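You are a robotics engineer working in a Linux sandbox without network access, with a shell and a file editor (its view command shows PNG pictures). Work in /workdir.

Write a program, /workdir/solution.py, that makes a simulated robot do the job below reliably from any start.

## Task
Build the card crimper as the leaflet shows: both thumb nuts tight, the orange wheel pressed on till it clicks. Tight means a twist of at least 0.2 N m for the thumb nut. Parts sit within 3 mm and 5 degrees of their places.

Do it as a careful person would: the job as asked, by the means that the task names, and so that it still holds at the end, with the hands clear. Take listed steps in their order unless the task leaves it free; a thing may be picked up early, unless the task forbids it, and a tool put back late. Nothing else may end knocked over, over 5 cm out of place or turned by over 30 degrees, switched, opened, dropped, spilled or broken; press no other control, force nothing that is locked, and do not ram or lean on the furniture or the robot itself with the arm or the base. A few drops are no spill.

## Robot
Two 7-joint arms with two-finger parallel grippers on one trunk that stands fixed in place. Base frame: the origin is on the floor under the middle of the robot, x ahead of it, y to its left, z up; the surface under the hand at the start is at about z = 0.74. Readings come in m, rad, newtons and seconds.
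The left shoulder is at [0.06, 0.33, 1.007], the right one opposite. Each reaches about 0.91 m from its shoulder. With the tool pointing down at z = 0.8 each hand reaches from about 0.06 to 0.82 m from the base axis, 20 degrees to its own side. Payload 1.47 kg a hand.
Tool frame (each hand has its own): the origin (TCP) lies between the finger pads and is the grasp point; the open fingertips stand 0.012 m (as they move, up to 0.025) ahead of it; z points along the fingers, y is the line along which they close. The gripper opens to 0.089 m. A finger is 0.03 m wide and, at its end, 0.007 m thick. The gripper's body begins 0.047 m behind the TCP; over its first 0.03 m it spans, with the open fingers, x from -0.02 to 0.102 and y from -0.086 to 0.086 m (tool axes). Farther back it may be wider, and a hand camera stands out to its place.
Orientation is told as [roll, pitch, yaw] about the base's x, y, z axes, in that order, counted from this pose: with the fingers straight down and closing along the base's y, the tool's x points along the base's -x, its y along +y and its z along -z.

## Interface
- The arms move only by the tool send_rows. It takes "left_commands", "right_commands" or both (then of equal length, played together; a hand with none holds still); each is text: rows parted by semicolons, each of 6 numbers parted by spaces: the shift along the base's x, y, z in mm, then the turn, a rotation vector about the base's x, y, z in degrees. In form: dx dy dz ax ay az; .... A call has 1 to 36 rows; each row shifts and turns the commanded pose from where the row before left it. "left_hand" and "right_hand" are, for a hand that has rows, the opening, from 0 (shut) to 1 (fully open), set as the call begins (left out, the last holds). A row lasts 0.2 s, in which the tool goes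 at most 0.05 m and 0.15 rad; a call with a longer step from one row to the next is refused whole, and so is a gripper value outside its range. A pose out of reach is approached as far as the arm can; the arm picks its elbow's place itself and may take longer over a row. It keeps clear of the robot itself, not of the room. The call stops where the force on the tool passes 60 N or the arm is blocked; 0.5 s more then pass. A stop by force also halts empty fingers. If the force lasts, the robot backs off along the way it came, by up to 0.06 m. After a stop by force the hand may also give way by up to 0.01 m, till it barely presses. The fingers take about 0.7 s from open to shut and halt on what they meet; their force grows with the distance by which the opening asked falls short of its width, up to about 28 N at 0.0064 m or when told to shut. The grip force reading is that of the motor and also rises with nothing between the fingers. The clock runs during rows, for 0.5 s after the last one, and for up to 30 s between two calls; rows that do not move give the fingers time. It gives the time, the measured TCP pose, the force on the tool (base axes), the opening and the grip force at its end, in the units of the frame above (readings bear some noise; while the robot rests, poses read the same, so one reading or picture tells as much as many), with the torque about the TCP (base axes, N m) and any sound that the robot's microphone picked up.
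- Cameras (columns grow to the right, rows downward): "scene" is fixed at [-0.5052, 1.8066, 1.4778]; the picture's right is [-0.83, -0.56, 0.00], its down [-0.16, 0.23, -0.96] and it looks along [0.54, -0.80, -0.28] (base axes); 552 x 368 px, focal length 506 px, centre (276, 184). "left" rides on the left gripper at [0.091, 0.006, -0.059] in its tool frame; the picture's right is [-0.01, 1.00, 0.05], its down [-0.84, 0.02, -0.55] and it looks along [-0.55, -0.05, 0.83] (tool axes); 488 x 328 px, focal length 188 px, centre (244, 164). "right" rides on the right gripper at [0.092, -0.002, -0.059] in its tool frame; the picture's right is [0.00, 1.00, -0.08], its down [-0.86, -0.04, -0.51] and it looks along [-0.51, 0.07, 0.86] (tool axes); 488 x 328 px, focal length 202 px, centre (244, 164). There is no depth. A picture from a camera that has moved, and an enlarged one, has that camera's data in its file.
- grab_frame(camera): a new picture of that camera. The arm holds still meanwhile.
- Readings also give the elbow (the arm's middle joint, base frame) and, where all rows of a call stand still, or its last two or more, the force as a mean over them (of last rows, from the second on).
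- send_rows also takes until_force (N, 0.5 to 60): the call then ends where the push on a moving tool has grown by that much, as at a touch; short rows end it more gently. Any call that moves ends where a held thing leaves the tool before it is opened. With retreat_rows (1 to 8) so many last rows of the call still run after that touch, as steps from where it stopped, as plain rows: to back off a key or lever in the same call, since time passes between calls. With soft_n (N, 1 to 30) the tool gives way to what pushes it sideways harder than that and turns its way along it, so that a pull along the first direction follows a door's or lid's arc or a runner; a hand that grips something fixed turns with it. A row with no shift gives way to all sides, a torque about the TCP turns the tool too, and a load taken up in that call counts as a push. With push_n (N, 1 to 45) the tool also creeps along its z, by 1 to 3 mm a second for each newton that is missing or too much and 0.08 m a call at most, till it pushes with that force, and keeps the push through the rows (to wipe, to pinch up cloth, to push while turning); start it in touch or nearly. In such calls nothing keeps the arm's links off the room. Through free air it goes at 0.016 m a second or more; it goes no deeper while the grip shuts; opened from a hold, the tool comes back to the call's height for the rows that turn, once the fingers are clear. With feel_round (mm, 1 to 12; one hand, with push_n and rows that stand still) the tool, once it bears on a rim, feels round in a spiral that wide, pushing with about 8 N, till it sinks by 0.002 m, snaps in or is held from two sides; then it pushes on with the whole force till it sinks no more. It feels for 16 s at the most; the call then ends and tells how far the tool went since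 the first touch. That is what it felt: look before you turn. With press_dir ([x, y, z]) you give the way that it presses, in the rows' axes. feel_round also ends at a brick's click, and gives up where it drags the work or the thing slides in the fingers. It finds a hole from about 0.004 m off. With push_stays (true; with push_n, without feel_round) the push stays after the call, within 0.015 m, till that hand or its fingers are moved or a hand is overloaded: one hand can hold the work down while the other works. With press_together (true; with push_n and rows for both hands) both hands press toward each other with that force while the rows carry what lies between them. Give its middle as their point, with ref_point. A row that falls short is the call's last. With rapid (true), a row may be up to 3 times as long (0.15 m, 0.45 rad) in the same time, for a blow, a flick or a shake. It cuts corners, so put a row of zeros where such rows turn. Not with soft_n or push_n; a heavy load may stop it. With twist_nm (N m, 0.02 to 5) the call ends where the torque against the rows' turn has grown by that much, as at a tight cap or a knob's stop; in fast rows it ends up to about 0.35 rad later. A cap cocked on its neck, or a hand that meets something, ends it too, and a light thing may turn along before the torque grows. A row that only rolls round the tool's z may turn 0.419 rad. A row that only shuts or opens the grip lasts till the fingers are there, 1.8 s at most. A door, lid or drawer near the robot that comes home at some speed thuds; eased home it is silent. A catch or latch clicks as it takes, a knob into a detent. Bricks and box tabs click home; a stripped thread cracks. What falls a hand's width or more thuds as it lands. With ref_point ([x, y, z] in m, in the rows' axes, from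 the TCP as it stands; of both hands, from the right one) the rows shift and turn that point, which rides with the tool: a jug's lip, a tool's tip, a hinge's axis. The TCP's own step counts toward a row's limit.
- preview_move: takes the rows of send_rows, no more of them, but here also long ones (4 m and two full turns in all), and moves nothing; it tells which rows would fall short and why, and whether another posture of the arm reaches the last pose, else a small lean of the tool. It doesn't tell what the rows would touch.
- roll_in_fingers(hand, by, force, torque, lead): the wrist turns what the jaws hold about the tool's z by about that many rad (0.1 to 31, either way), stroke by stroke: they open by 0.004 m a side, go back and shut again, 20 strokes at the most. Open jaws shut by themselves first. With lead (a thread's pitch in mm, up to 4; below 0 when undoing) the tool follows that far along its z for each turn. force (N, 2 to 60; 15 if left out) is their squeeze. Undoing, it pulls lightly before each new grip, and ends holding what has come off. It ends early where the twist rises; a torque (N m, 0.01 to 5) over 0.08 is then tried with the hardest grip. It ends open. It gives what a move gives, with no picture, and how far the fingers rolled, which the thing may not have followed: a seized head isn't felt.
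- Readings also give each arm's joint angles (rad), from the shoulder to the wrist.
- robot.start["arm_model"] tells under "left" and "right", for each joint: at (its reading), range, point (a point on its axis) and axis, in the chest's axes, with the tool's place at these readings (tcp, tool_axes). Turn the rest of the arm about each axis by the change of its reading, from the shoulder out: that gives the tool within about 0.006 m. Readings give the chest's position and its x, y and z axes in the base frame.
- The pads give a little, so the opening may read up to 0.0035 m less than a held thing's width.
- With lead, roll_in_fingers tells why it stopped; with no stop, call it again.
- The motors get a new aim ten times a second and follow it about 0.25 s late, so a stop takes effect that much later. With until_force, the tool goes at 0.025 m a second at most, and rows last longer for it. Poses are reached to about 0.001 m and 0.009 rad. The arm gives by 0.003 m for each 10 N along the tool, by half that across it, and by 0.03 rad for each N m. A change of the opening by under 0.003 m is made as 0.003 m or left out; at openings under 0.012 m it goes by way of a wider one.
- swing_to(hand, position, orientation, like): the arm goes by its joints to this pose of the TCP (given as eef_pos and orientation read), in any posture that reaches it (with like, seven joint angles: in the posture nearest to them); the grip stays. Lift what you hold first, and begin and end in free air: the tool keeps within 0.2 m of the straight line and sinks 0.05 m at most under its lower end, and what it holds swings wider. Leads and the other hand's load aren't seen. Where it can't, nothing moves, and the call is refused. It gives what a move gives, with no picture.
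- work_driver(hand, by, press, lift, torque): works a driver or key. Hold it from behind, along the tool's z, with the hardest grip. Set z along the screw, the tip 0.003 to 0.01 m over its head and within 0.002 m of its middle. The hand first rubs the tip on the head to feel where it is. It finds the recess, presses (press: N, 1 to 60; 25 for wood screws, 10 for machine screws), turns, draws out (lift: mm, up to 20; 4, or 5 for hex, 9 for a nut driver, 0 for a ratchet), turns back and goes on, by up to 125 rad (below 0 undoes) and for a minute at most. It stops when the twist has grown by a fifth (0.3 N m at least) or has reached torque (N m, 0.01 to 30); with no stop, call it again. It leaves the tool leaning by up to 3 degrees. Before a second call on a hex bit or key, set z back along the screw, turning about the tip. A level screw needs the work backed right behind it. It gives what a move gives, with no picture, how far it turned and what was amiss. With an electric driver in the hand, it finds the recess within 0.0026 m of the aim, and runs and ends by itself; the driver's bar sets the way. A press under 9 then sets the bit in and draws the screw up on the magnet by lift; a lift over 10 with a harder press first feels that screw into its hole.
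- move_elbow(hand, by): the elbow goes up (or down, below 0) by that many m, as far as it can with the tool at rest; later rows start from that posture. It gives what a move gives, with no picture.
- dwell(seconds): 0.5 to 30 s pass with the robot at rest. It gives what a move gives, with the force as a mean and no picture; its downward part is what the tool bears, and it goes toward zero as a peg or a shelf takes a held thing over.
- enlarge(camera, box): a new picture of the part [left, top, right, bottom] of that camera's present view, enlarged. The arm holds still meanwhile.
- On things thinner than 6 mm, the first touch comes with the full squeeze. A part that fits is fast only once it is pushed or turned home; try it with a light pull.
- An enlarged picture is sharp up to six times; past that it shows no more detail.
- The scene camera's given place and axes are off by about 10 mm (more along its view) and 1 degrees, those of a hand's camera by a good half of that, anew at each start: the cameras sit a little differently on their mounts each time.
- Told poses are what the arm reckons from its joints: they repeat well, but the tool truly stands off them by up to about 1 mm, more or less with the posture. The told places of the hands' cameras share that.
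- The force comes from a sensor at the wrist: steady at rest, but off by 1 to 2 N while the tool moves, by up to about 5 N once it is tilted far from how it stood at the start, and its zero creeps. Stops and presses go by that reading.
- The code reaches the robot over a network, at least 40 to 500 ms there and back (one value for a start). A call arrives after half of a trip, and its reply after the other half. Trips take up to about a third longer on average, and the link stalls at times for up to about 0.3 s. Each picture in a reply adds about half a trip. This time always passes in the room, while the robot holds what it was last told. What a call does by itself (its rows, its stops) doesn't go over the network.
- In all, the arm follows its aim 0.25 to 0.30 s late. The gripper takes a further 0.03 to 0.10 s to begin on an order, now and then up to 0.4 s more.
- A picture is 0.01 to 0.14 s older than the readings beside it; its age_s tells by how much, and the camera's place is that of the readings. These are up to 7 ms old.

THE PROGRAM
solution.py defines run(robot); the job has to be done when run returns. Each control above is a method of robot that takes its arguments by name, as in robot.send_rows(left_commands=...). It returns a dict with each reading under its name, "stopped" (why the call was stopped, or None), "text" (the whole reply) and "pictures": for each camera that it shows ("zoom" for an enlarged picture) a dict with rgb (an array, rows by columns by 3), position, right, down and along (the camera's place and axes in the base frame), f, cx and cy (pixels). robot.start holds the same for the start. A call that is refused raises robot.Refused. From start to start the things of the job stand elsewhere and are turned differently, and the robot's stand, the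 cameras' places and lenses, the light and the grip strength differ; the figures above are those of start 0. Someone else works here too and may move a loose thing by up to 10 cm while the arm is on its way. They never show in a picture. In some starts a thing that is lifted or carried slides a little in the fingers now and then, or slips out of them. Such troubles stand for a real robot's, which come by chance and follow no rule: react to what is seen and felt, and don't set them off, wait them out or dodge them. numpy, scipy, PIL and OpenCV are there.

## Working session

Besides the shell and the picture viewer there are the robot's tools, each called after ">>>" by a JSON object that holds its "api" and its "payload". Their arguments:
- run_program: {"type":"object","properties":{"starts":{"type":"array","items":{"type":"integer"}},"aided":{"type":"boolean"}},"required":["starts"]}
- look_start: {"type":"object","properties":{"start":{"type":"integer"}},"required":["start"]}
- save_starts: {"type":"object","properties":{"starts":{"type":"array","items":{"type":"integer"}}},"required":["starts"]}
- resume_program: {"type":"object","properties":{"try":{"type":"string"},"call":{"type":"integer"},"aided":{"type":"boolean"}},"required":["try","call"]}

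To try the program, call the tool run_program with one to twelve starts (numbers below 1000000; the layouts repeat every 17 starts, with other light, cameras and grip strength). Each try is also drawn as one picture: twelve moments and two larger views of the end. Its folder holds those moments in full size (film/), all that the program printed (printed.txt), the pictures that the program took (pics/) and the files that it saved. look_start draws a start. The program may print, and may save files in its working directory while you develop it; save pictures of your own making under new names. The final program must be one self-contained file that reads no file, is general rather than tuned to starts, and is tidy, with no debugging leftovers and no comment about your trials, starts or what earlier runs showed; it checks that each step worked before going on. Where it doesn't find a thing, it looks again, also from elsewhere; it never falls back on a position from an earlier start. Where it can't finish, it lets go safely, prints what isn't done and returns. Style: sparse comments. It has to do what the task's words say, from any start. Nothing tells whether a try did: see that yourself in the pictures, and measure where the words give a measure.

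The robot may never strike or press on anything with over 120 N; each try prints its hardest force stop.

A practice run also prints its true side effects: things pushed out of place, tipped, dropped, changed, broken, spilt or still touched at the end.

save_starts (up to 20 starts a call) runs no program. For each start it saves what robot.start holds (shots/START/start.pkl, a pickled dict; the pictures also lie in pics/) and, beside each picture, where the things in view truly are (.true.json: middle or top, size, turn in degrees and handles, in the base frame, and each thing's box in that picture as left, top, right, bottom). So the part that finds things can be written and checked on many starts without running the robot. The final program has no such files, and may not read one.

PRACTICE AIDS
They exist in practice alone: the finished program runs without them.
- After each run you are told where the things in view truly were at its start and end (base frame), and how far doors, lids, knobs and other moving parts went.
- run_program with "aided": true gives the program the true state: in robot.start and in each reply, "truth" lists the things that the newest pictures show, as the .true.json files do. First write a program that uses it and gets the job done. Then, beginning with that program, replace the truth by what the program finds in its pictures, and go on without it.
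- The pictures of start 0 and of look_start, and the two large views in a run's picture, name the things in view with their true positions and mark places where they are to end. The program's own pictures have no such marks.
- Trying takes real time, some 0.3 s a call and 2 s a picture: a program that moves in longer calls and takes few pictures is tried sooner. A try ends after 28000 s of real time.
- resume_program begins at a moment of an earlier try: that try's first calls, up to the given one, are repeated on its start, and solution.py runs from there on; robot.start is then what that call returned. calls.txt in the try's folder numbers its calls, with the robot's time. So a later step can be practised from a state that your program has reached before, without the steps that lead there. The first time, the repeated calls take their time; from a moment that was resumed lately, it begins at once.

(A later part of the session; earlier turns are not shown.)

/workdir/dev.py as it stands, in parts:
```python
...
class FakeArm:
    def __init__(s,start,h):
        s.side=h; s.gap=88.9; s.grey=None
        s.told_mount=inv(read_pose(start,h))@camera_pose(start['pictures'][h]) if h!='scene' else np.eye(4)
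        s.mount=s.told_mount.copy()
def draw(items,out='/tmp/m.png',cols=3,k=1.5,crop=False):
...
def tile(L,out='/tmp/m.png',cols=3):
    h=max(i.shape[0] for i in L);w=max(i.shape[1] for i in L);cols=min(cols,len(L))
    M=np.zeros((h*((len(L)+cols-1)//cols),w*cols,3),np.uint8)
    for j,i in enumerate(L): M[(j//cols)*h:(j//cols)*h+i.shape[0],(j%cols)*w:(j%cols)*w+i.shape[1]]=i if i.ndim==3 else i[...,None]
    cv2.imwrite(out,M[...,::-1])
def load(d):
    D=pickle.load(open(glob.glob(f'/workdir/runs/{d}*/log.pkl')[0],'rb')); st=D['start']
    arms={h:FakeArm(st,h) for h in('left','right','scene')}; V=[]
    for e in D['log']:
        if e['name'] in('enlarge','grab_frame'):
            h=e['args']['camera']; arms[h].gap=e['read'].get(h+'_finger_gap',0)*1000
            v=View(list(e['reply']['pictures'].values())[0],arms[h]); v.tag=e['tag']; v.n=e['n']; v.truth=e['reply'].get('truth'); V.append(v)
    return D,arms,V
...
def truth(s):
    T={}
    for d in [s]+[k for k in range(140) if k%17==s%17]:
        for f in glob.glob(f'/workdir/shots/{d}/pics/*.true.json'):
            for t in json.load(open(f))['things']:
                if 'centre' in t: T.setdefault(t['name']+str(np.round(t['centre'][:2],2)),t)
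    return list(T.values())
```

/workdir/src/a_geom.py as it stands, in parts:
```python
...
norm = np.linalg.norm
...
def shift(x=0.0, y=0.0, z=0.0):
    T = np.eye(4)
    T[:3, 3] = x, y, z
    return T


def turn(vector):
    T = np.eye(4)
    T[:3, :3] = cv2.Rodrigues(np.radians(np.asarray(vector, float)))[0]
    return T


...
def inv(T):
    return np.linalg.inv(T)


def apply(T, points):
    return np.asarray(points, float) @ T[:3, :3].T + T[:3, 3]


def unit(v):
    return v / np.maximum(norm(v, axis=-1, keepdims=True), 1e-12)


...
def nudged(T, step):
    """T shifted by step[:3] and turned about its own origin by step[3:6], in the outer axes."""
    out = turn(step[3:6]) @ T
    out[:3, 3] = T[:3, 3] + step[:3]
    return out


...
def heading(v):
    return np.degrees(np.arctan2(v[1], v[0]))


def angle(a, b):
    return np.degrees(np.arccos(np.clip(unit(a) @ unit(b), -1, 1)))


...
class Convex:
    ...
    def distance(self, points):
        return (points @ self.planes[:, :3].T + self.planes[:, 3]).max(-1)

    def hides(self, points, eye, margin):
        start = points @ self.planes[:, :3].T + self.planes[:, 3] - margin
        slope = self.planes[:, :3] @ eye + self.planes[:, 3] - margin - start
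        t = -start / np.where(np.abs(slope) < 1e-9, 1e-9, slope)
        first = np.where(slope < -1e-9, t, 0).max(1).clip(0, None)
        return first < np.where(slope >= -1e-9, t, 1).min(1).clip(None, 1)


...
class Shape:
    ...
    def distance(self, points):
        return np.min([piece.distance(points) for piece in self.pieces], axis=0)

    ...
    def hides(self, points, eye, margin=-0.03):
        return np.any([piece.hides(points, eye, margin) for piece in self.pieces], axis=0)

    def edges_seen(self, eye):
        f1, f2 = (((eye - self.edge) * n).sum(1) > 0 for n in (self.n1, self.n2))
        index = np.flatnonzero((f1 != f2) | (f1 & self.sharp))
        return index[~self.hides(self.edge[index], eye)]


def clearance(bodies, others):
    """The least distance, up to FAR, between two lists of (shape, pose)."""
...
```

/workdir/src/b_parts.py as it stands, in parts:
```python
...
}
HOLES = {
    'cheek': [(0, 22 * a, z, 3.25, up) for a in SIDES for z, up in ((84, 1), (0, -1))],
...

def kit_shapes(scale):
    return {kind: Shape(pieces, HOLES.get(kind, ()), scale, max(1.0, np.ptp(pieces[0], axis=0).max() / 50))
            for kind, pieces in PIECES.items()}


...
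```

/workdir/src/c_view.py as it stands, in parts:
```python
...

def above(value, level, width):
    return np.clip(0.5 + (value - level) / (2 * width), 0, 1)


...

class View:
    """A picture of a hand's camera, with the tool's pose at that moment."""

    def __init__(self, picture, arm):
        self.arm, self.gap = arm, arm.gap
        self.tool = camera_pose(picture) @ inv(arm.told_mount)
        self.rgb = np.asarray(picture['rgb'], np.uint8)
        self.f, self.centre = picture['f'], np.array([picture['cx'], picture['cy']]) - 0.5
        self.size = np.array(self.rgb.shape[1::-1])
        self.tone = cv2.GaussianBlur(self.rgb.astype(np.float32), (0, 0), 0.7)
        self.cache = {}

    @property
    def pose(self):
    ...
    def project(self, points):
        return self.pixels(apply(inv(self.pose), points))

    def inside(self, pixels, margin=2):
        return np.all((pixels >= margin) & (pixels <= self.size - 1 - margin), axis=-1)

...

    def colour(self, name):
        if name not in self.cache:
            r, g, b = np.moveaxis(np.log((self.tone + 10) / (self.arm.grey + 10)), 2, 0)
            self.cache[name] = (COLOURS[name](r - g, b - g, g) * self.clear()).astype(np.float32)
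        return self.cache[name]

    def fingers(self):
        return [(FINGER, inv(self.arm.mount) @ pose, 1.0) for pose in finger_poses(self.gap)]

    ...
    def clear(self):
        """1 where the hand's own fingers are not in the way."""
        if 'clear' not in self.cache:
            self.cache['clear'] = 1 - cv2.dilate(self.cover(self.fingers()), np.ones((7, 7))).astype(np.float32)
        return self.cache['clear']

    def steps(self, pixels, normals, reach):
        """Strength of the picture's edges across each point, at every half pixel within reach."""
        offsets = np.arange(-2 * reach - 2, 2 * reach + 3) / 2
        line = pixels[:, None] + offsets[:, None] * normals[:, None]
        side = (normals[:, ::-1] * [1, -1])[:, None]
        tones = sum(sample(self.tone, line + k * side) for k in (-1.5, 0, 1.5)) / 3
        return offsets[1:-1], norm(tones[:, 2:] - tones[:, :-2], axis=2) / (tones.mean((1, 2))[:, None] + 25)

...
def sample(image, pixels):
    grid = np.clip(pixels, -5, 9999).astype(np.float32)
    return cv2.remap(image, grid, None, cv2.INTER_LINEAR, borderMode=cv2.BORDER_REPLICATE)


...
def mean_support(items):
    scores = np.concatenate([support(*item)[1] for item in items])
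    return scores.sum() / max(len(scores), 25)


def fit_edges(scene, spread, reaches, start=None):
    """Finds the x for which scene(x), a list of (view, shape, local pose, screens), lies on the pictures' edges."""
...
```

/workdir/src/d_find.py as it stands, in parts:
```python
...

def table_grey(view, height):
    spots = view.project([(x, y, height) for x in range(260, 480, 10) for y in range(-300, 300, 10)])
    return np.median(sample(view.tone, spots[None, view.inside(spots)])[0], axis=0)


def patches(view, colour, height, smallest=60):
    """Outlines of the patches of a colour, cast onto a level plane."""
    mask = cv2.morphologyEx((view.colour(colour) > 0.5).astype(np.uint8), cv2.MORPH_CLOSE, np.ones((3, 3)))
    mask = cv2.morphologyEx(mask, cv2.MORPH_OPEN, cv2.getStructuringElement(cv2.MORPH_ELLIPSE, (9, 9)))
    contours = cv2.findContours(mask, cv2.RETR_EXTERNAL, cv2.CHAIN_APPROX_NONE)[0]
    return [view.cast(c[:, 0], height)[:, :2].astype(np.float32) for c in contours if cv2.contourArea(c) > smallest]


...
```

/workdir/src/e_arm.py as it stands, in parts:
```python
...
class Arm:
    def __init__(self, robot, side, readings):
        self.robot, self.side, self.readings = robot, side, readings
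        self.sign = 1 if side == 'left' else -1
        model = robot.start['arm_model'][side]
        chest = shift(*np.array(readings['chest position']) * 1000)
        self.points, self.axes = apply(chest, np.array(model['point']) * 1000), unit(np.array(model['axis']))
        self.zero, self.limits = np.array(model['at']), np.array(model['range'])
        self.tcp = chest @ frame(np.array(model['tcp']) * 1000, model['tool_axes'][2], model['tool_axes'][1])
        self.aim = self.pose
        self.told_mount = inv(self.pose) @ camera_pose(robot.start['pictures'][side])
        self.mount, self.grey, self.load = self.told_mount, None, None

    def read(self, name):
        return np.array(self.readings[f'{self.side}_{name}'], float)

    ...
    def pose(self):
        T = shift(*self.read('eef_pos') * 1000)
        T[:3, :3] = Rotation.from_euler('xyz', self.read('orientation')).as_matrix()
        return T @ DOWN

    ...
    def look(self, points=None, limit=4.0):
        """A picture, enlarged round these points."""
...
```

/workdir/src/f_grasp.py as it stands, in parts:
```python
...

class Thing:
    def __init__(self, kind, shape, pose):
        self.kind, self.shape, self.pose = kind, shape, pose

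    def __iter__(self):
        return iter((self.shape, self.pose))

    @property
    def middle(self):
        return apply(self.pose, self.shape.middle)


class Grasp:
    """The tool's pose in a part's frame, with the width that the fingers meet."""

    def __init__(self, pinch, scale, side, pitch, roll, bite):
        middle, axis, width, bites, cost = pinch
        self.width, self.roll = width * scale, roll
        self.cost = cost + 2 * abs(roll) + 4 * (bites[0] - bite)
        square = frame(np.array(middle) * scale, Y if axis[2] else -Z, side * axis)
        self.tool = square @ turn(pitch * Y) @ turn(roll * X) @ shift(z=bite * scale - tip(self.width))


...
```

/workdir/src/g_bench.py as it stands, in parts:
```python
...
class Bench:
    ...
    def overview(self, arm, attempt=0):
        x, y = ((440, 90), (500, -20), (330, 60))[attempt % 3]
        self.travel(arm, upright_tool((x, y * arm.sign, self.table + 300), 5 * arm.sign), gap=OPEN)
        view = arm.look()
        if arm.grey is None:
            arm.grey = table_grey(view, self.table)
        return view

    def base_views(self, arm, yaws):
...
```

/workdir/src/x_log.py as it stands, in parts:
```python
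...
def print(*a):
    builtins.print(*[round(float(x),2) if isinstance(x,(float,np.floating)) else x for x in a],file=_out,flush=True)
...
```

```bash
cd /workdir; for d in runs/017*; do echo $d; tail -n +2 $d/log.txt | cut -c1-100 | grep -v "gap\|predicted"; done; cat tablez.json
```

```text
runs/017_start0
calib [644.42 112.18 740.25] 104.78 1.05 [0.69 0.83] [array([  2.33,  -2.07, -14.17,  -0.78,   0.07,
tow right [31.54 56.04 22.4 ] 8.0 25.99 200.0 [ 0.05 -0.2   0.    0.    0.   -0.45] 0.58
find_base [449.9  117.62 740.25] 112.55 [0.83 0.23 0.57 0.27]
runs/017_start1
calib [657.26  16.82 741.96] -1.29 1.05 [0.81 0.79] [array([ 4.45,  2.41, -0.28, -0.04,  0.98,  0.11
tow right [-57.76 -23.1   26.78] 0.0 25.99 200.0 [0.94 0.29 0.   0.   0.   0.13] 0.69
find_base [464.4   -1.09 741.96] -17.05 [0.83 0.23 0.59 0.22]
runs/017_start10
calib [628.23  -0.27 745.54] -120.6 0.94 [0.69 0.82] [array([-9.61, -1.87,  5.25, -0.77,  0.36,  0.3
tow right [ 28.19 -50.08  20.01] 0.0 25.36 200.0 [ 0.24  0.83  0.    0.    0.   -0.08] 0.7
find_base [431.55   1.24 745.54] -117.85 [0.84 0.22 0.58 0.23]
runs/017_start12
calib [527.67  52.33 731.24] -123.07 0.98 [0.59 0.78] [array([-4.19, -1.75, -4.03,  0.14, -0.19, -0.
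tow right [ 29.4  -52.23  20.87] 0.0 25.59 147.67 [1.28 0.8  0.   0.   0.   0.21] 0.62
find_base [384.1   52.91 731.24] -119.64 [0.79 0.23 0.57 0.19]
runs/017_start14
calib [592.38 -13.55 745.96] -136.68 0.93 [0.68 0.81] [array([-1.42, -2.43, -3.03, -0.09, -0.16,  0.
tow right [ 27.82 -49.42  19.75] 0.0 25.29 200.0 [ 0.21  0.68  0.    0.    0.   -0.  ] 0.7
find_base [396.75  -7.46 745.96] -128.38 [0.83 0.24 0.6  0.28]
runs/017_start16
calib [542.97  41.87 749.9 ] 13.44 0.97 [0.75 0.82] [array([  2.19,  -0.94, -10.7 ,  -0.44,  -0.04, 
tow right [-53.47 -21.39  24.79] 0.0 25.54 162.97 [ 0.54  1.52  0.    0.    0.   -0.25] 0.65
find_base [393.45  15.69 749.9 ] -13.34 [0.86 0.3  0.61 0.23]
runs/017_start3
calib [598.53 -80.8  738.47] -21.57 1.01 [0.75 0.79] [array([-1.77, -5.15, 12.02, -0.29, -0.  , -0.6
tow right [-55.78 -22.31  25.86] 0.0 25.78 200.0 [0.24 0.82 0.   0.   0.   0.18] 0.76
find_base [398.97 -78.29 738.47] -18.07 [0.82 0.29 0.6  0.26]
runs/017_start5
calib [613.8  -13.96 734.8 ] 99.79 1.03 [0.6  0.69] [array([-1.68,  0.38,  2.97, -0.38,  0.05,  0.47
tow right [30.99 55.06 22.  ] 8.0 25.89 200.0 [ 0.03 -1.59  0.    0.    0.    0.14] 0.8
find_base [421.93  -2.56 734.8 ] 116.46 [0.82 0.23 0.56 0.26]
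runs/017_start7
calib [618.2  -45.19 742.73] -99.62 0.96 [0.8  0.81] [array([-9.53, -0.17,  2.42, -0.4 ,  0.37, -0.0
tow right [ 28.72 -51.03  20.39] 0.0 25.46 200.0 [ 0.82  1.    0.    0.    0.   -0.07] 0.58
find_base [425.17 -57.86 742.73] -111.87 [0.84 0.22 0.61 0.2 ]
runs/017_start9
calib [ 623.76 -108.17  731.56] -100.53 0.95 [0.81 0.82] [array([-3.65, -1.62, -6.63, -0.38, -0.19, 
tow right [ 28.39 -50.44  20.16] 0.0 25.39 200.0 [0.59 0.72 0.   0.   0.   0.  ] 0.65
find_base [ 430.47 -116.72  731.56] -111.08 [0.82 0.25 0.61 0.21]
[740.23, 740.82, 741.65, 737.87, 735.44, 731.74, 731.19, 743.66, 736.09, 730.96, 746.06, 743.24, 730.98, 745.46, 745.32, 735.82, 749.49]
```

```bash
cd /workdir
cat >> dev.py <<'E'
def load2(d):
    D,arms,V=load(d+'/../'+d); S=D['state']
    for h in S['mounts']: arms[h].mount=S['mounts'][h]; arms[h].grey=S['grey'][h]
    return D,arms,V,S
KIND={'slotted cheek':'cheek','bearing block':'block','feed table':'feed table','long drive roller':'drive roller','red roller':'red roller','top bar':'top bar','thumb nut':'nut','hand wheel':'wheel','peg board':'board','roller board':'board'}
def true_things(s,shapes):
    out=[]
    for t in truth(s):
        if t['name'] in KIND:
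            k=KIND[t['name']]; sh=shapes[k]; c=np.array(t['centre'])*1000
            if any(o.kind==k and norm(o.middle-c)<30 for o in out): continue
            P=shift(*c)@turn((t['yaw']-90*('roller' in k))*Z)@shift(*-sh.middle)
            if k=='board': P[2,3]=t['foot_top_z'][0]*1000
            o=Thing(k,sh,P); o.tilt=t.get('tilt',0) if 'roller' not in k else 0; out.append(o)
    return out
RUNS=[f'017_start{s}' for s in (0,1,3,5,7,9,10,12,14,16)]
E
sed -i "s#glob.glob(f'/workdir/runs/{d}\*/log.pkl')\[0\]#sorted(glob.glob(f'/workdir/runs/{d}*/log.pkl'),key=len)[0]#; s#load(d+'/../'+d)#load(d)#" dev.py
cat > /tmp/a.py <<'E'
exec(open('/workdir/dev.py').read())
L=[]
for d in RUNS:
    D,arms,V,S=load2(d)
    for h in('left','right'):
        row=[]
        for v in V:
            if v.arm.side==h and v.tag in('survey','drag','finger'):
                l=np.log((v.tone[::4,::4]+10)/(v.arm.grey+10))[v.clear()[::4,::4]>0]
                c=np.c_[l[:,0]-l[:,1],l[:,2]-l[:,1],l[:,1]]
                m=(abs(c[:,0])<.08)&(abs(c[:,1])<.08)&(abs(c[:,2])<.45)
                row.append(np.median(c[m],0))
        row=np.array(row); print(d[4:],h,arms[h].grey.round(),row.min(0),row.max(0))
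    sv=[v for v in V if v.tag=='survey']
    if d in RUNS[3:9:3]: L+=[v.rgb for v in sv]
tile(L,cols=6); im=cv2.imread('/tmp/m.png'); cv2.imwrite('/tmp/m.png',cv2.resize(im,None,fx=.66,fy=.66,interpolation=cv2.INTER_AREA))
E
python3 /tmp/a.py
```

```text
start0 left [95. 92. 88.] [-0.    0.02  0.1 ] [0.   0.02 0.35]
start0 right [109. 103. 107.] [-0.03 -0.04 -0.12] [-0.   -0.    0.02]
start1 left [ 98. 105. 108.] [ 0.06  0.01 -0.06] [0.06 0.01 0.14]
start1 right [100. 102. 112.] [-0.01 -0.04 -0.12] [-0.    0.    0.09]
start3 left [81. 90. 96.] [nan nan nan] [nan nan nan]
start3 right [100.  96. 101.] [-0.   -0.   -0.24] [ 0.04  0.04 -0.06]
start5 left [102. 108. 104.] [ 0.05  0.07 -0.01] [0.06 0.07 0.1 ]
start5 right [102. 101. 103.] [-0.01  0.01 -0.04] [0.   0.04 0.13]
start7 left [101.  96. 102.] [ 0.04 -0.06 -0.04] [ 0.04 -0.06  0.32]
start7 right [88. 87. 86.] [ 0.    0.   -0.14] [0.01 0.01 0.19]
start9 left [96. 90. 99.] [-0.06 -0.01 -0.13] [-0.06 -0.01  0.13]
start9 right [87. 91. 95.] [ 0.04  0.02 -0.27] [ 0.05  0.03 -0.03]
start10 left [132. 124. 112.] [-0.02 -0.    0.04] [0.02 0.08 0.34]
start10 right [126. 123. 119.] [-0.    0.   -0.24] [0.02 0.04 0.07]
start12 left [83. 76. 83.] [-0.07 -0.08  0.1 ] [-0.07 -0.08  0.26]
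start12 right [94. 92. 87.] [-0.02  0.   -0.02] [0.02 0.   0.21]
start14 left [100. 103.  97.] [ 0.05 -0.01  0.08] [ 0.05 -0.01  0.25]
start14 right [136. 120. 115.] [-0.05 -0.05 -0.1 ] [0.   0.   0.13]
start16 left [82. 77. 77.] [ 0.   -0.01  0.15] [ 0.   -0.01  0.32]
start16 right [88. 83. 93.] [-0.03 -0.07 -0.17] [-0.02 -0.06  0.1 ]
numpy/_core/fromnumeric.py:3860: RuntimeWarning: Mean of empty slice.
  return _methods._mean(a, axis=axis, dtype=dtype,
numpy/_core/_methods.py:136: RuntimeWarning: invalid value encountered in divide
  ret = um.true_divide(
```

View /tmp/m.png

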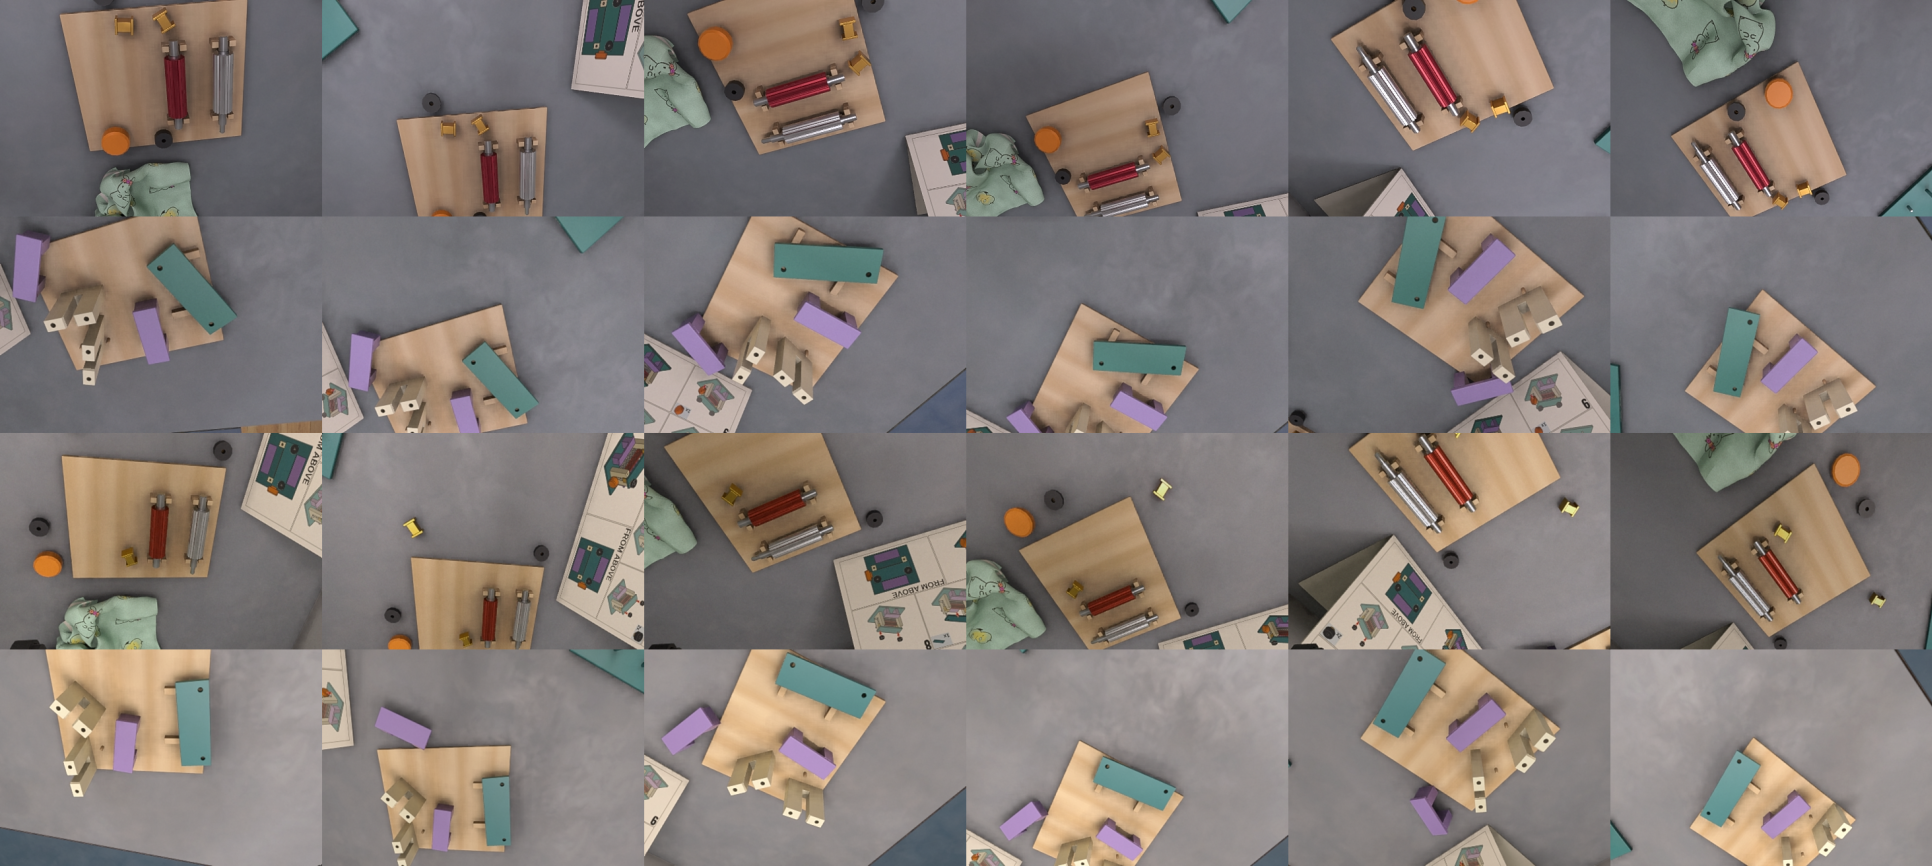

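```bash
cd /workdir && python3 - <<'E'
p='/workdir/src/c_view.py'; s=open(p).read()
s=s.replace('''    def colour(self, name):
        if name not in self.cache:
            r, g, b = np.moveaxis(np.log((self.tone + 10) / (self.arm.grey + 10)), 2, 0)
''','''    def table_grey(self):
        """The table's colour in this picture, or in the last one that showed enough of it."""
        tones = self.tone[::3, ::3][self.clear()[::3, ::3] > 0] + 10
        hues, hue = np.log(tones / tones[:, 1:2]), np.zeros(3)
        for width in (0.2, 0.08, 0.05):
            grey = (abs(hues - hue).max(1) < width) & (abs(tones[:, 1] - 120) < 65)
            if grey.sum() < 1500:
                return self.arm.grey
            hue = np.median(hues[grey], axis=0)
        return np.median(tones[grey, 1]) * np.exp(hue) - 10

    def colour(self, name):
        if name not in self.cache:
            r, g, b = np.moveaxis(np.log((self.tone + 10) / (self.grey + 10)), 2, 0)
''')
s=s.replace("        self.cache = {}\n","        self.cache = {}\n        self.grey = arm.grey = self.table_grey()\n")
open(p,'w').write(s)
p='/workdir/src/d_find.py'; s=open(p).read()
a=s.index('def table_grey'); b=s.index('def patches'); s=s[:a]+s[b:]
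open(p,'w').write(s)
p='/workdir/src/g_bench.py'; s=open(p).read()
s=s.replace('''        view = arm.look()
        if arm.grey is None:
            arm.grey = table_grey(view, self.table)
        return view
''','''        return arm.look()
''')
open(p,'w').write(s)
E
sed -i 's/self.told_mount, None, None/self.told_mount, np.full(3, 100.0), None/' src/e_arm.py
sed -i "s/s.grey=None/s.grey=np.full(3,100.)/; s/; arms\[h\].grey=S\['grey'\]\[h\]//" dev.py
python3 - <<'E'
p='/workdir/dev.py'; s=open(p).read()
s=s.replace("; V=[]\n","; V=[]\n    for h,m in ((D.get('state') or {}).get('mounts') or {}).items(): arms[h].mount=m\n")
open(p,'w').write(s)
E
cat > /tmp/a.py <<'E'
exec(open('/workdir/dev.py').read())
col={'cheek':(255,255,255),'block':(255,255,0),'feed table':(200,100,255),'drive roller':(120,120,255),'red roller':(255,0,0),'top bar':(0,255,255),'nut':(0,160,0),'wheel':(255,140,0),'board':(140,90,50)}
A=np.zeros((800,950,3),np.uint8); B=A.copy()
P=lambda r,b:(int(330+r*380),int(200-b*380)); Q=lambda s,g:(int(300+s*300),int(330-g*230))
for x in np.arange(-2,2.6,.2):
    c=(90,90,90) if abs(x)<.01 else (35,35,35)
    for im,F in((A,P),(B,Q)):
        cv2.line(im,F(x,-3),F(x,3),c); cv2.line(im,F(-3,x),F(3,x),c); cv2.putText(im,f'{x:.1f}',(F(x,0)[0],790),0,.4,(200,200,200)); cv2.putText(im,f'{x:.1f}',(0,F(0,x)[1]),0,.4,(200,200,200))
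data={k:[] for k in col}
for d in RUNS+['016_start8']:
    D,arms,V,S=load2(d); sh=kit_shapes(S['scale']); T=true_things(int(d.split('start')[1]),sh)
    for v in V:
        if v.tag!='survey': continue
        l=np.log((v.tone+10)/(v.grey+10)).astype(np.float32); eye=v.pose[:3,3]
        for t in T:
            if t.tilt: continue
            p=t.shape.skin-2.5*t.shape.skin_normal; p=p[t.shape.distance(p)<-2.4]
            if 'roller' in t.kind: p=p[abs(p[:,0])<40]
            if t.kind=='board': p=p[(p[:,2]>5)&(abs(p[:,:2]).max(1)<90)]
            p=apply(t.pose,p[::3])
            for o in T:
                if o is not t and o.kind!='board' and len(p): p=p[~o.shape.hides(apply(inv(o.pose),p),apply(inv(o.pose),eye),3)]
            px=v.project(p); px=px[v.inside(px)]
            if len(px): c=sample(l,px[None])[0]; data[t.kind].append(np.c_[c[:,0]-c[:,1],c[:,2]-c[:,1],c[:,1]])
for k in ['board']+list(col)[:-1]:
    c=np.vstack(data[k]); c=c[::max(1,len(c)//2500)]; data[k]=c
    for r,b,g in c: cv2.circle(A,P(r,b),0,col[k]); cv2.circle(B,Q(r-b,g),0,col[k])
pickle.dump(data,open('/tmp/col.pkl','wb'))
tile([A,B],cols=2)
E
python3 /tmp/a.py
```

```text
(no output)
```

View /tmp/m.png

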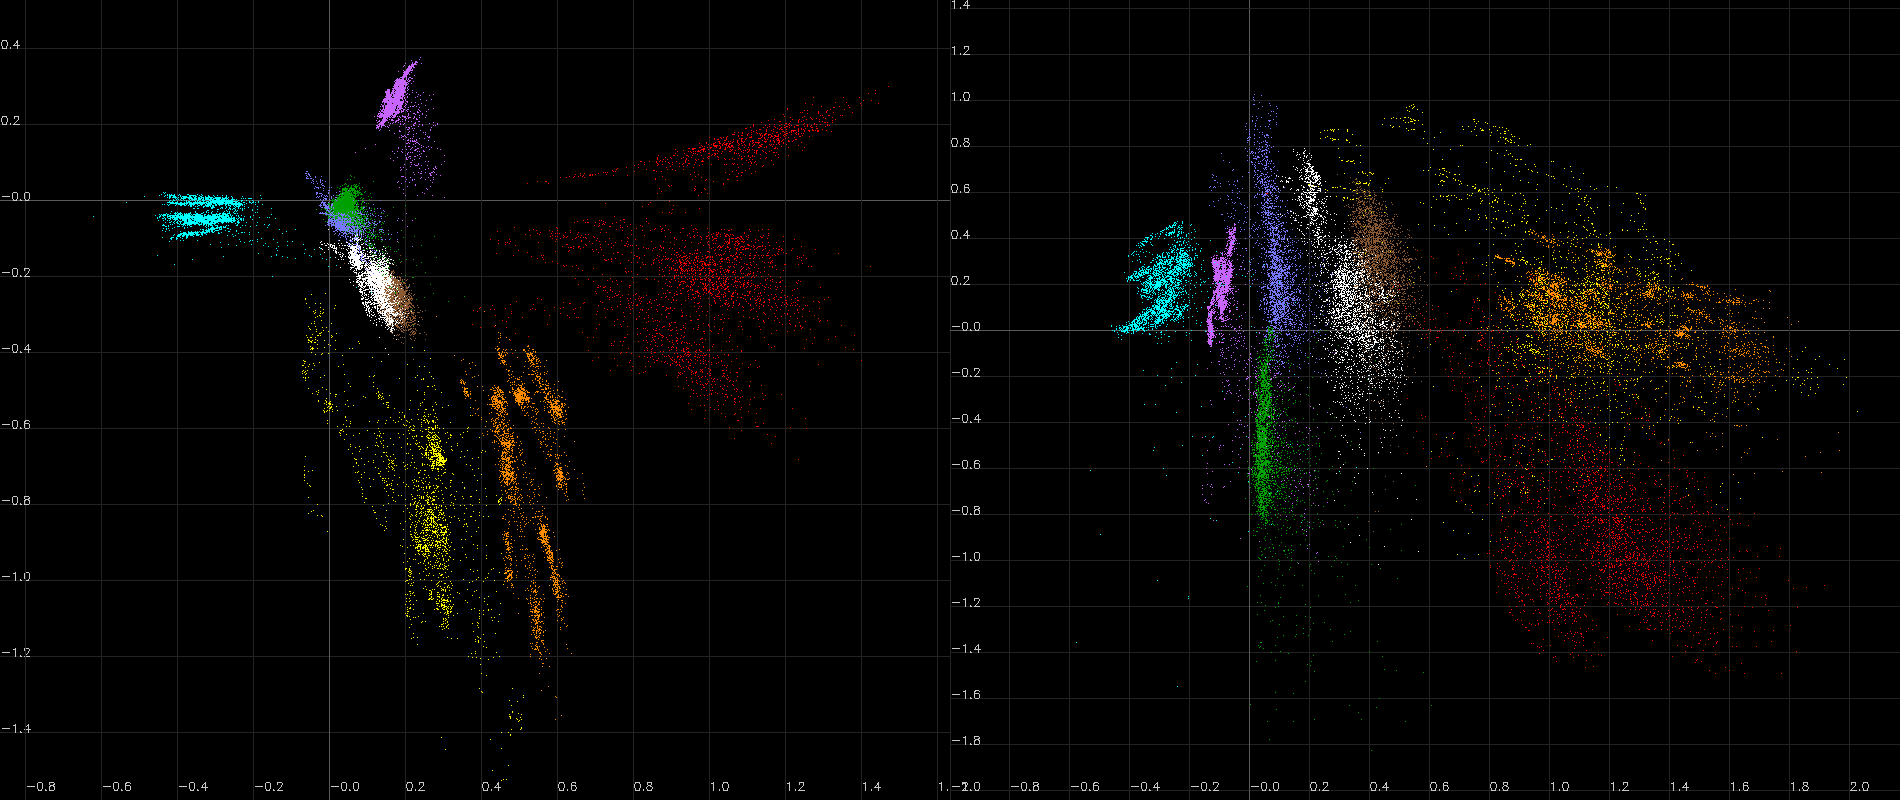

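```bash
cd /workdir && python3 - <<'E'
p='/workdir/src/c_view.py'; s=open(p).read()
a=s.index('def above'); b=s.index('class View')
s=s[:a]+'''def span(value, low, high, blur=0.04):
    return np.clip(0.5 + np.minimum(value - low, high - value) / (2 * blur), 0, 1)


# Membership from r = log(red / green), b = log(blue / green) and g = log(green), all relative to the table's grey.
COLOURS = {
    'teal': lambda r, b, g: span(r, -2, -0.18) * span(b - 0.3 * r, -0.03, 1),
    'purple': lambda r, b, g: span(r + b, 0.2, 2) * span(b, 0, 1) * span(r, 0.05, 0.45),
    'brass': lambda r, b, g: span(b + 1.3 * r, -3, -0.17) * span(r + 0.22 * b, -0.22, 0.27),
    'orange': lambda r, b, g: span(r + 0.2 * b, 0.22, 0.6) * span(b, -3, -0.3),
    'red': lambda r, b, g: span(r + 0.5 * b, 0.42, 4, 0.1),
    'black': lambda r, b, g: span(r, -0.07, 0.17) * span(b, -0.2, 0.12) * span(g, -3, 0.05, 0.25),
    'steel': lambda r, b, g: span(r - b, -0.12, 0.27) * span(r, -0.09, 0.16),
    'cream': lambda r, b, g: span(r - b, 0.1, 0.58) * span(r, 0, 0.27),
    'wood': lambda r, b, g: span(r - b, 0.27, 0.7) * span(r, 0.07, 0.3),
}
BEARINGS = 12


'''+s[b:]
s=s.replace('''    def steps(self''','''    def edge_maps(self, shrink):
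        """For each bearing, a shrunken and blurred map of the edges that face that way."""
        if shrink not in self.cache:
            tone = np.log(cv2.resize(self.tone, None, fx=1 / shrink, fy=1 / shrink, interpolation=cv2.INTER_AREA) + 25)
            gx, gy = (cv2.Sobel(tone, -1, *order, scale=1 / 8) for order in ((1, 0), (0, 1)))
            double = ((gx + 1j * gy) ** 2).sum(2)
            strength = np.sqrt(abs(double))
            weight = np.clip((strength - 0.012) / 0.05, 0, 1) * (strength / (cv2.dilate(strength, np.ones((3, 3))) + 1e-6)) ** 2
            cone = -0.1 * norm(np.mgrid[-2:3, -2:3], axis=0) ** 2
            facing = [np.cos(np.angle(double) - 2 * np.pi * k / BEARINGS).clip(0) ** 2 for k in range(BEARINGS)]
            self.cache[shrink] = np.array([ndimage.grey_dilation(weight * f, structure=cone) for f in facing], np.float32)
        return self.cache[shrink]

    def steps(self''')
open(p,'w').write(s)

p='/workdir/src/f_grasp.py'; s=open(p).read()
a=s.index('class Thing'); b=s.index('class Grasp'); thing=s[a:b]; s=s[:a]+s[b:]
open(p,'w').write(s)
p='/workdir/src/b_parts.py'; s=open(p).read()
s=s.replace('def kit_shapes',thing+'def kit_shapes')
s=s.replace('''HOLES = {''','''PAINT = {'cheek': 'cream', 'drive roller': 'steel', 'red roller': 'red', 'block': 'brass', 'feed table': 'purple',
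         'top bar': 'teal', 'nut': 'black', 'wheel': 'orange', 'board': 'wood'}
# Ways to lie, the usual ones first: the turn from upright, and the yaw after which the part looks the same.
ON_SIDE, ON_END = ((90, 0, 0), 360), ((0, 90, 0), 360)
UPRIGHT, UPSIDE_DOWN, ROUND, ROUND_FLIPPED = (((a, 0, 0), period) for period in (180, 1) for a in (0, 180))
RESTS = {
    'cheek': ([UPRIGHT], [ON_END, ON_SIDE, UPSIDE_DOWN]),
    'drive roller': ([((0, 0, 0), 360)], []),
    'red roller': ([UPRIGHT], []),
    'block': ([UPRIGHT, ON_SIDE, ON_END, UPSIDE_DOWN], []),
    'feed table': ([UPRIGHT, ((0, 9, 0), 360), ((20, 0, 0), 360), ON_SIDE, UPSIDE_DOWN], [ON_END]),
    'top bar': ([((0, 0, 0), 360)], []),
    'nut': ([ROUND, ROUND_FLIPPED], [ON_SIDE]),
    'wheel': ([ROUND, ROUND_FLIPPED], [ON_SIDE]),
    'board': ([UPRIGHT], []),
}
PERCHES = {'drive roller': (0, 9, 17.5), 'red roller': (0, 9, 17.5), 'top bar': (0, 9, 21), 'board': (0,)}
HOLES = {''')
open(p,'w').write(s)

p='/workdir/src/d_find.py'; s=open(p).read()
s+='''def sweep(view, points, spots):
    """Pixels of some points, shifted to each spot in turn."""
    back = inv(view.pose)
    return view.pixels((points @ back[:3, :3].T)[None] + apply(back, spots)[:, None]).astype(np.float32)


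def inner_points(kind, shape):
    points = shape.skin - 2 * shape.skin_normal
    return points[abs(points[:, 0]) < 38] if 'roller' in kind else points


def match(views, kind, shape, pose, spots, step):
    """How well the part fits the pictures when its pose is shifted to each of these neighbouring spots."""
    edges, paint, seen = np.zeros((3, len(spots)))
    inner = inner_points(kind, shape)
    inner = apply(pose, inner[::len(inner) // 16])
    for view in views:
        eye = apply(inv(pose), view.pose[:3, 3] - spots.mean(0))
        index = shape.edges_seen(eye)
        index = index[np.linspace(0, len(index) - 1, 60).astype(int)]
        points = apply(pose, shape.edge[index])
        ends = sweep(view, np.vstack([points, points + shape.tangent[index] @ pose[:3, :3].T]), spots.mean(0)[None])[0]
        bearing = np.round((heading((ends[60:] - ends[:60]).T) + 90) / 180 * BEARINGS).astype(int) % BEARINGS
        shrink = max(1.0, round(1.5 ** round(np.log(0.4 * step * view.f / norm(eye)) / np.log(1.5)), 2))
        maps = view.edge_maps(shrink)
        pixels = sweep(view, points, spots)
        column, row = (np.clip(((pixels[..., k] + 0.5) / shrink).astype(int), 0, maps.shape[2 - k] - 1) for k in (0, 1))
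        inside = view.inside(pixels)
        edges += (maps[bearing, row, column] * inside).mean(1)
        paint += sample(view.colour(PAINT[kind]), sweep(view, inner, spots)).mean(1) * inside.mean(1)
        seen += inside.mean(1)
    return edges * paint / (seen + 0.3) ** 2


def guesses(views, kind, shape, poses, middle, reach, count):
    """The likeliest of these poses of a part, each tried at every spot within reach of the middle."""
    step = search_step(shape)
    ticks = np.arange(-reach, reach + step, step)
    spots = np.stack(np.meshgrid(ticks + middle[0], ticks + middle[1], [0]), -1).reshape(-1, 3)
    inner = inner_points(kind, shape)
    inner = inner[::len(inner) // 6]
    found = []
    for pose in poses:
        paint, seen = np.zeros((2, len(spots)))
        for view in views:
            pixels = sweep(view, apply(pose, inner), spots)
            paint += (sample(view.colour(PAINT[kind]), pixels) * view.inside(pixels)).mean(1)
            seen += view.inside(pixels).mean(1)
        likely = spots[paint > 0.45 * (seen + 0.3)]
        tiles = ((likely[:, :2] - spots[0, :2]) // 90) @ (1, 100)
        for tile in np.unique(tiles):
            near = likely[tiles == tile]
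            showing = [view for view in views if view.inside(view.project(near + pose[:3, 3]), -20).any()]
            scores = match(showing, kind, shape, pose, near, step)
            for _ in range(2):
                best = scores.argmax()
                found.append((scores[best], shift(*near[best]) @ pose))
                scores = scores * (norm(near - near[best], axis=1) > 0.7 * shape.radius)
    chosen = []
    for _, pose in sorted(found, key=lambda entry: -entry[0]):
        if sum(norm(apply(pose, shape.middle) - apply(other, shape.middle)) < 0.7 * shape.radius for other in chosen) < 10:
            chosen.append(pose)
            if len(chosen) == count:
                break
    return chosen


def search_step(shape):
    return 1.5 + shape.radius / 20


def rest_poses(kind, shape, table, scale, effort):
    """Poses in which a part may lie over the origin; with more effort, odder ones."""
    usual, odd = RESTS[kind]
    rests = [(turn(vector), period) for vector, period in usual + odd * (effort > 0)]
    if effort > 1:
        rests += [(turn(24 * axis) @ rest, 360) for rest, period in rests for axis in (X, Y, -X, -Y)[:1 + period // 100]]
    stride = np.degrees(2 * search_step(shape) / shape.radius)
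    poses = []
    for (rest, period), height in itertools.product(rests, PERCHES.get(kind, (0, 9))):
        pose = rest @ shift(*-shape.middle)
        pose = shift(z=table + height * scale - apply(pose, shape.corners)[:, 2].min()) @ pose
        poses += [turn(yaw * Z) @ pose for yaw in np.linspace(0, period, int(period / stride) + 1, endpoint=False)]
    return poses


def thing_items(views, shape, pose, others):
    items = []
    for view in views:
        back = inv(view.pose)
        items.append((view, shape, back @ pose, view.fingers() + [(other, back @ place, 0.0) for other, place in others]))
    return items


def refine(views, thing, others=(), spread=(6, 6, 4, 8, 8, 10), reaches=(5, 3, 2, 2)):
    """The thing fitted to the pictures' edges, with a score from 0 to 1. Reaches are in mm."""
    views = [view for view in views if view.inside(view.project(thing.middle), -10)]
    if not views:
        return Thing(thing.kind, *thing)
    others = [other for other in others if norm(other.middle - thing.middle) < other.shape.radius + thing.shape.radius + 40]
    centred, offset = thing.pose @ shift(*thing.shape.middle), shift(*-thing.shape.middle)
    zoom = max(1.0, np.mean([view.f / norm(view.pose[:3, 3] - thing.middle) for view in views]))
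    reaches = [reach * zoom for reach in reaches] + [reach for reach in (5, 3, 2) if reach < reaches[-1] * zoom]
    x = fit_edges(lambda x: thing_items(views, thing.shape, nudged(centred, x) @ offset, others), spread, reaches)
    pose = nudged(centred, x) @ offset
    inner = apply(pose, inner_points(thing.kind, thing.shape))
    paint = []
    for view in views:
        pixels = view.project(inner)
        shown = view.inside(pixels) & (sample(view.clear(), pixels[None])[0] > 0.9)
        for shape, place in others:
            shown &= ~shape.hides(apply(inv(place), inner), apply(inv(place), view.pose[:3, 3]))
        paint.extend(sample(view.colour(PAINT[thing.kind]), pixels[None])[0][shown])
    score = mean_support(thing_items(views, thing.shape, pose, others)) * np.sum(paint) / (len(paint) + 0.1 * len(inner))
    return Thing(thing.kind, thing.shape, pose, score)


def levelled(views, thing, others):
    """The thing set flat on its nearest face, if the pictures allow it."""
    axes = np.vstack([thing.pose[:3, :3].T, -thing.pose[:3, :3].T])
    up = axes[axes[:, 2].argmax()]
    centred = nudged(thing.pose @ shift(*thing.shape.middle), np.r_[0, 0, 0, unit(np.cross(up, Z)) * angle(up, Z)])
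    flat = refine(views, Thing(thing.kind, thing.shape, centred @ shift(*-thing.shape.middle)), others, (6, 6, 4, 0, 0, 10), (2, 2))
    return flat if flat.score > thing.score - 0.03 else thing


def detect(views, kind, shape, poses, middle, reach, others, count):
    """Up to so many parts of a kind, the surest first."""
    fits = [refine(views, Thing(kind, shape, pose), others) for pose in guesses(views, kind, shape, poses, middle, reach, 20 * count)]
    found = []
    for thing in sorted(fits, key=lambda thing: -thing.score):
        if len(found) < count and clearance([thing], found + list(others)) > -3.5:
            found.append(levelled(views, thing, list(others) + found))
    return found


'''
open(p,'w').write(s)
p='/workdir/src/b_parts.py'; s=open(p).read()
s=s.replace('''    def __init__(self, kind, shape, pose):
        self.kind, self.shape, self.pose = kind, shape, pose''','''    def __init__(self, kind, shape, pose, score=0.0):
        self.kind, self.shape, self.pose, self.score = kind, shape, pose, score''')
open(p,'w').write(s)
E
cat > det.py <<'E'
exec(open('/workdir/dev.py').read())
for d in sys.argv[1:]:
    D,arms,V,S=load2(d); sh=kit_shapes(S['scale']); T=true_things(int(d.split('start')[1]),sh); items=[]
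    for h,sg,kinds in(('left',1,(('board',1),('top bar',1),('feed table',2),('cheek',2))),('right',-1,(('board',1),('red roller',1),('drive roller',1),('wheel',1),('block',2),('nut',2)))):
        views=[v for v in V if v.tag=='survey' and v.arm.side==h]; mid=S['origin']+(55-10*sg,255*sg,0); found=[]; line=[]
        for k,n in kinds:
            t0=time.time()
            f=detect(views,k,sh[k],rest_poses(k,sh[k],S['table'],S['scale'],0),mid,100 if k=='board' else 240,found,n+1)
            found+=f[:n]; txt=[]
            for t in f:
                c=[o for o in T if o.kind==k]; e=min([norm(o.middle-t.middle) for o in c]+[999])
                txt.append(f"{t.score:.2f}/{e:.0f}"+(f"T{angle(t.pose[:3,2],Z):.0f}" if t.pose[2,2]<.9999 else ''))
            line.append(f"{k[:5]} {' '.join(txt)} {time.time()-t0:.0f}s")
        print(d[9:],' | '.join(line),flush=True)
        for t in found: items+=thing_items(views[::2],t.shape,t.pose,[o for o in found if o is not t])
    draw(items,out=f'/tmp/d{d[9:]}.png',k=1.35)
E
export OMP_NUM_THREADS=1 OPENBLAS_NUM_THREADS=1; python3 det.py 017_start0 & python3 det.py 017_start5; wait
```

```text
0 board 0.56/4 0.55/4 2s | top b 0.80/4 0.80/4 6s | feed  0.70/5T2 0.70/6T3 0.70/4T3 23s | cheek 0.83/4 0.83/4 0.83/4 13s
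5 board 0.41/3 0.30/4T1 2s | top b 0.70/2 0.70/2T1 7s | feed  0.60/2 0.62/2T4 0.62/2T4 24s | cheek 0.77/2 0.78/2 0.78/2 12sTraceback (most recent call last):
  File "/workdir/det.py", line 8, in <module>
    f=detect(views,k,sh[k],rest_poses(k,sh[k],S['table'],S['scale'],0),mid,100 if k=='board' else 240,found,n+1)
  File "/workdir/src/d_find.py", line 194, in detect
    fits = [refine(views, Thing(kind, shape, pose), others) for pose in guesses(views, kind, shape, poses, middle, reach, 20 * count)]
                                                                        ~~~~~~~^^^^^^^^^^^^^^^^^^^^^^^^^^^^^^^^^^^^^^^^^^^^^^^^^^^^^^
  File "/workdir/src/d_find.py", line 112, in guesses
    paint += (sample(view.colour(PAINT[kind]), pixels) * view.inside(pixels)).mean(1)
              ~~~~~~^^^^^^^^^^^^^^^^^^^^^^^^^^^^^^^^^^
  File "/workdir/src/c_view.py", line 130, in sample
    return cv2.remap(image, grid, None, cv2.INTER_LINEAR, borderMode=cv2.BORDER_REPLICATE)
           ~~~~~~~~~^^^^^^^^^^^^^^^^^^^^^^^^^^^^^^^^^^^^^^^^^^^^^^^^^^^^^^^^^^^^^^^^^^^^^^
cv2.error: OpenCV(4.12.0) /io/opencv/modules/imgproc/src/imgwarp.cpp:1713: error: (-215:Assertion failed) dst.cols < SHRT_MAX && dst.rows < SHRT_MAX && src.cols < SHRT_MAX && src.rows < SHRT_MAX in function 'remap'

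Traceback (most recent call last):
  File "/workdir/det.py", line 8, in <module>
    f=detect(views,k,sh[k],rest_poses(k,sh[k],S['table'],S['scale'],0),mid,100 if k=='board' else 240,found,n+1)
  File "/workdir/src/d_find.py", line 194, in detect
    fits = [refine(views, Thing(kind, shape, pose), others) for pose in guesses(views, kind, shape, poses, middle, reach, 20 * count)]
                                                                        ~~~~~~~^^^^^^^^^^^^^^^^^^^^^^^^^^^^^^^^^^^^^^^^^^^^^^^^^^^^^^
  File "/workdir/src/d_find.py", line 112, in guesses
    paint += (sample(view.colour(PAINT[kind]), pixels) * view.inside(pixels)).mean(1)
              ~~~~~~^^^^^^^^^^^^^^^^^^^^^^^^^^^^^^^^^^
  File "/workdir/src/c_view.py", line 130, in sample
    return cv2.remap(image, grid, None, cv2.INTER_LINEAR, borderMode=cv2.BORDER_REPLICATE)
           ~~~~~~~~~^^^^^^^^^^^^^^^^^^^^^^^^^^^^^^^^^^^^^^^^^^^^^^^^^^^^^^^^^^^^^^^^^^^^^^
cv2.error: OpenCV(4.12.0) /io/opencv/modules/imgproc/src/imgwarp.cpp:1713: error: (-215:Assertion failed) dst.cols < SHRT_MAX && dst.rows < SHRT_MAX && src.cols < SHRT_MAX && src.rows < SHRT_MAX in function 'remap'
```

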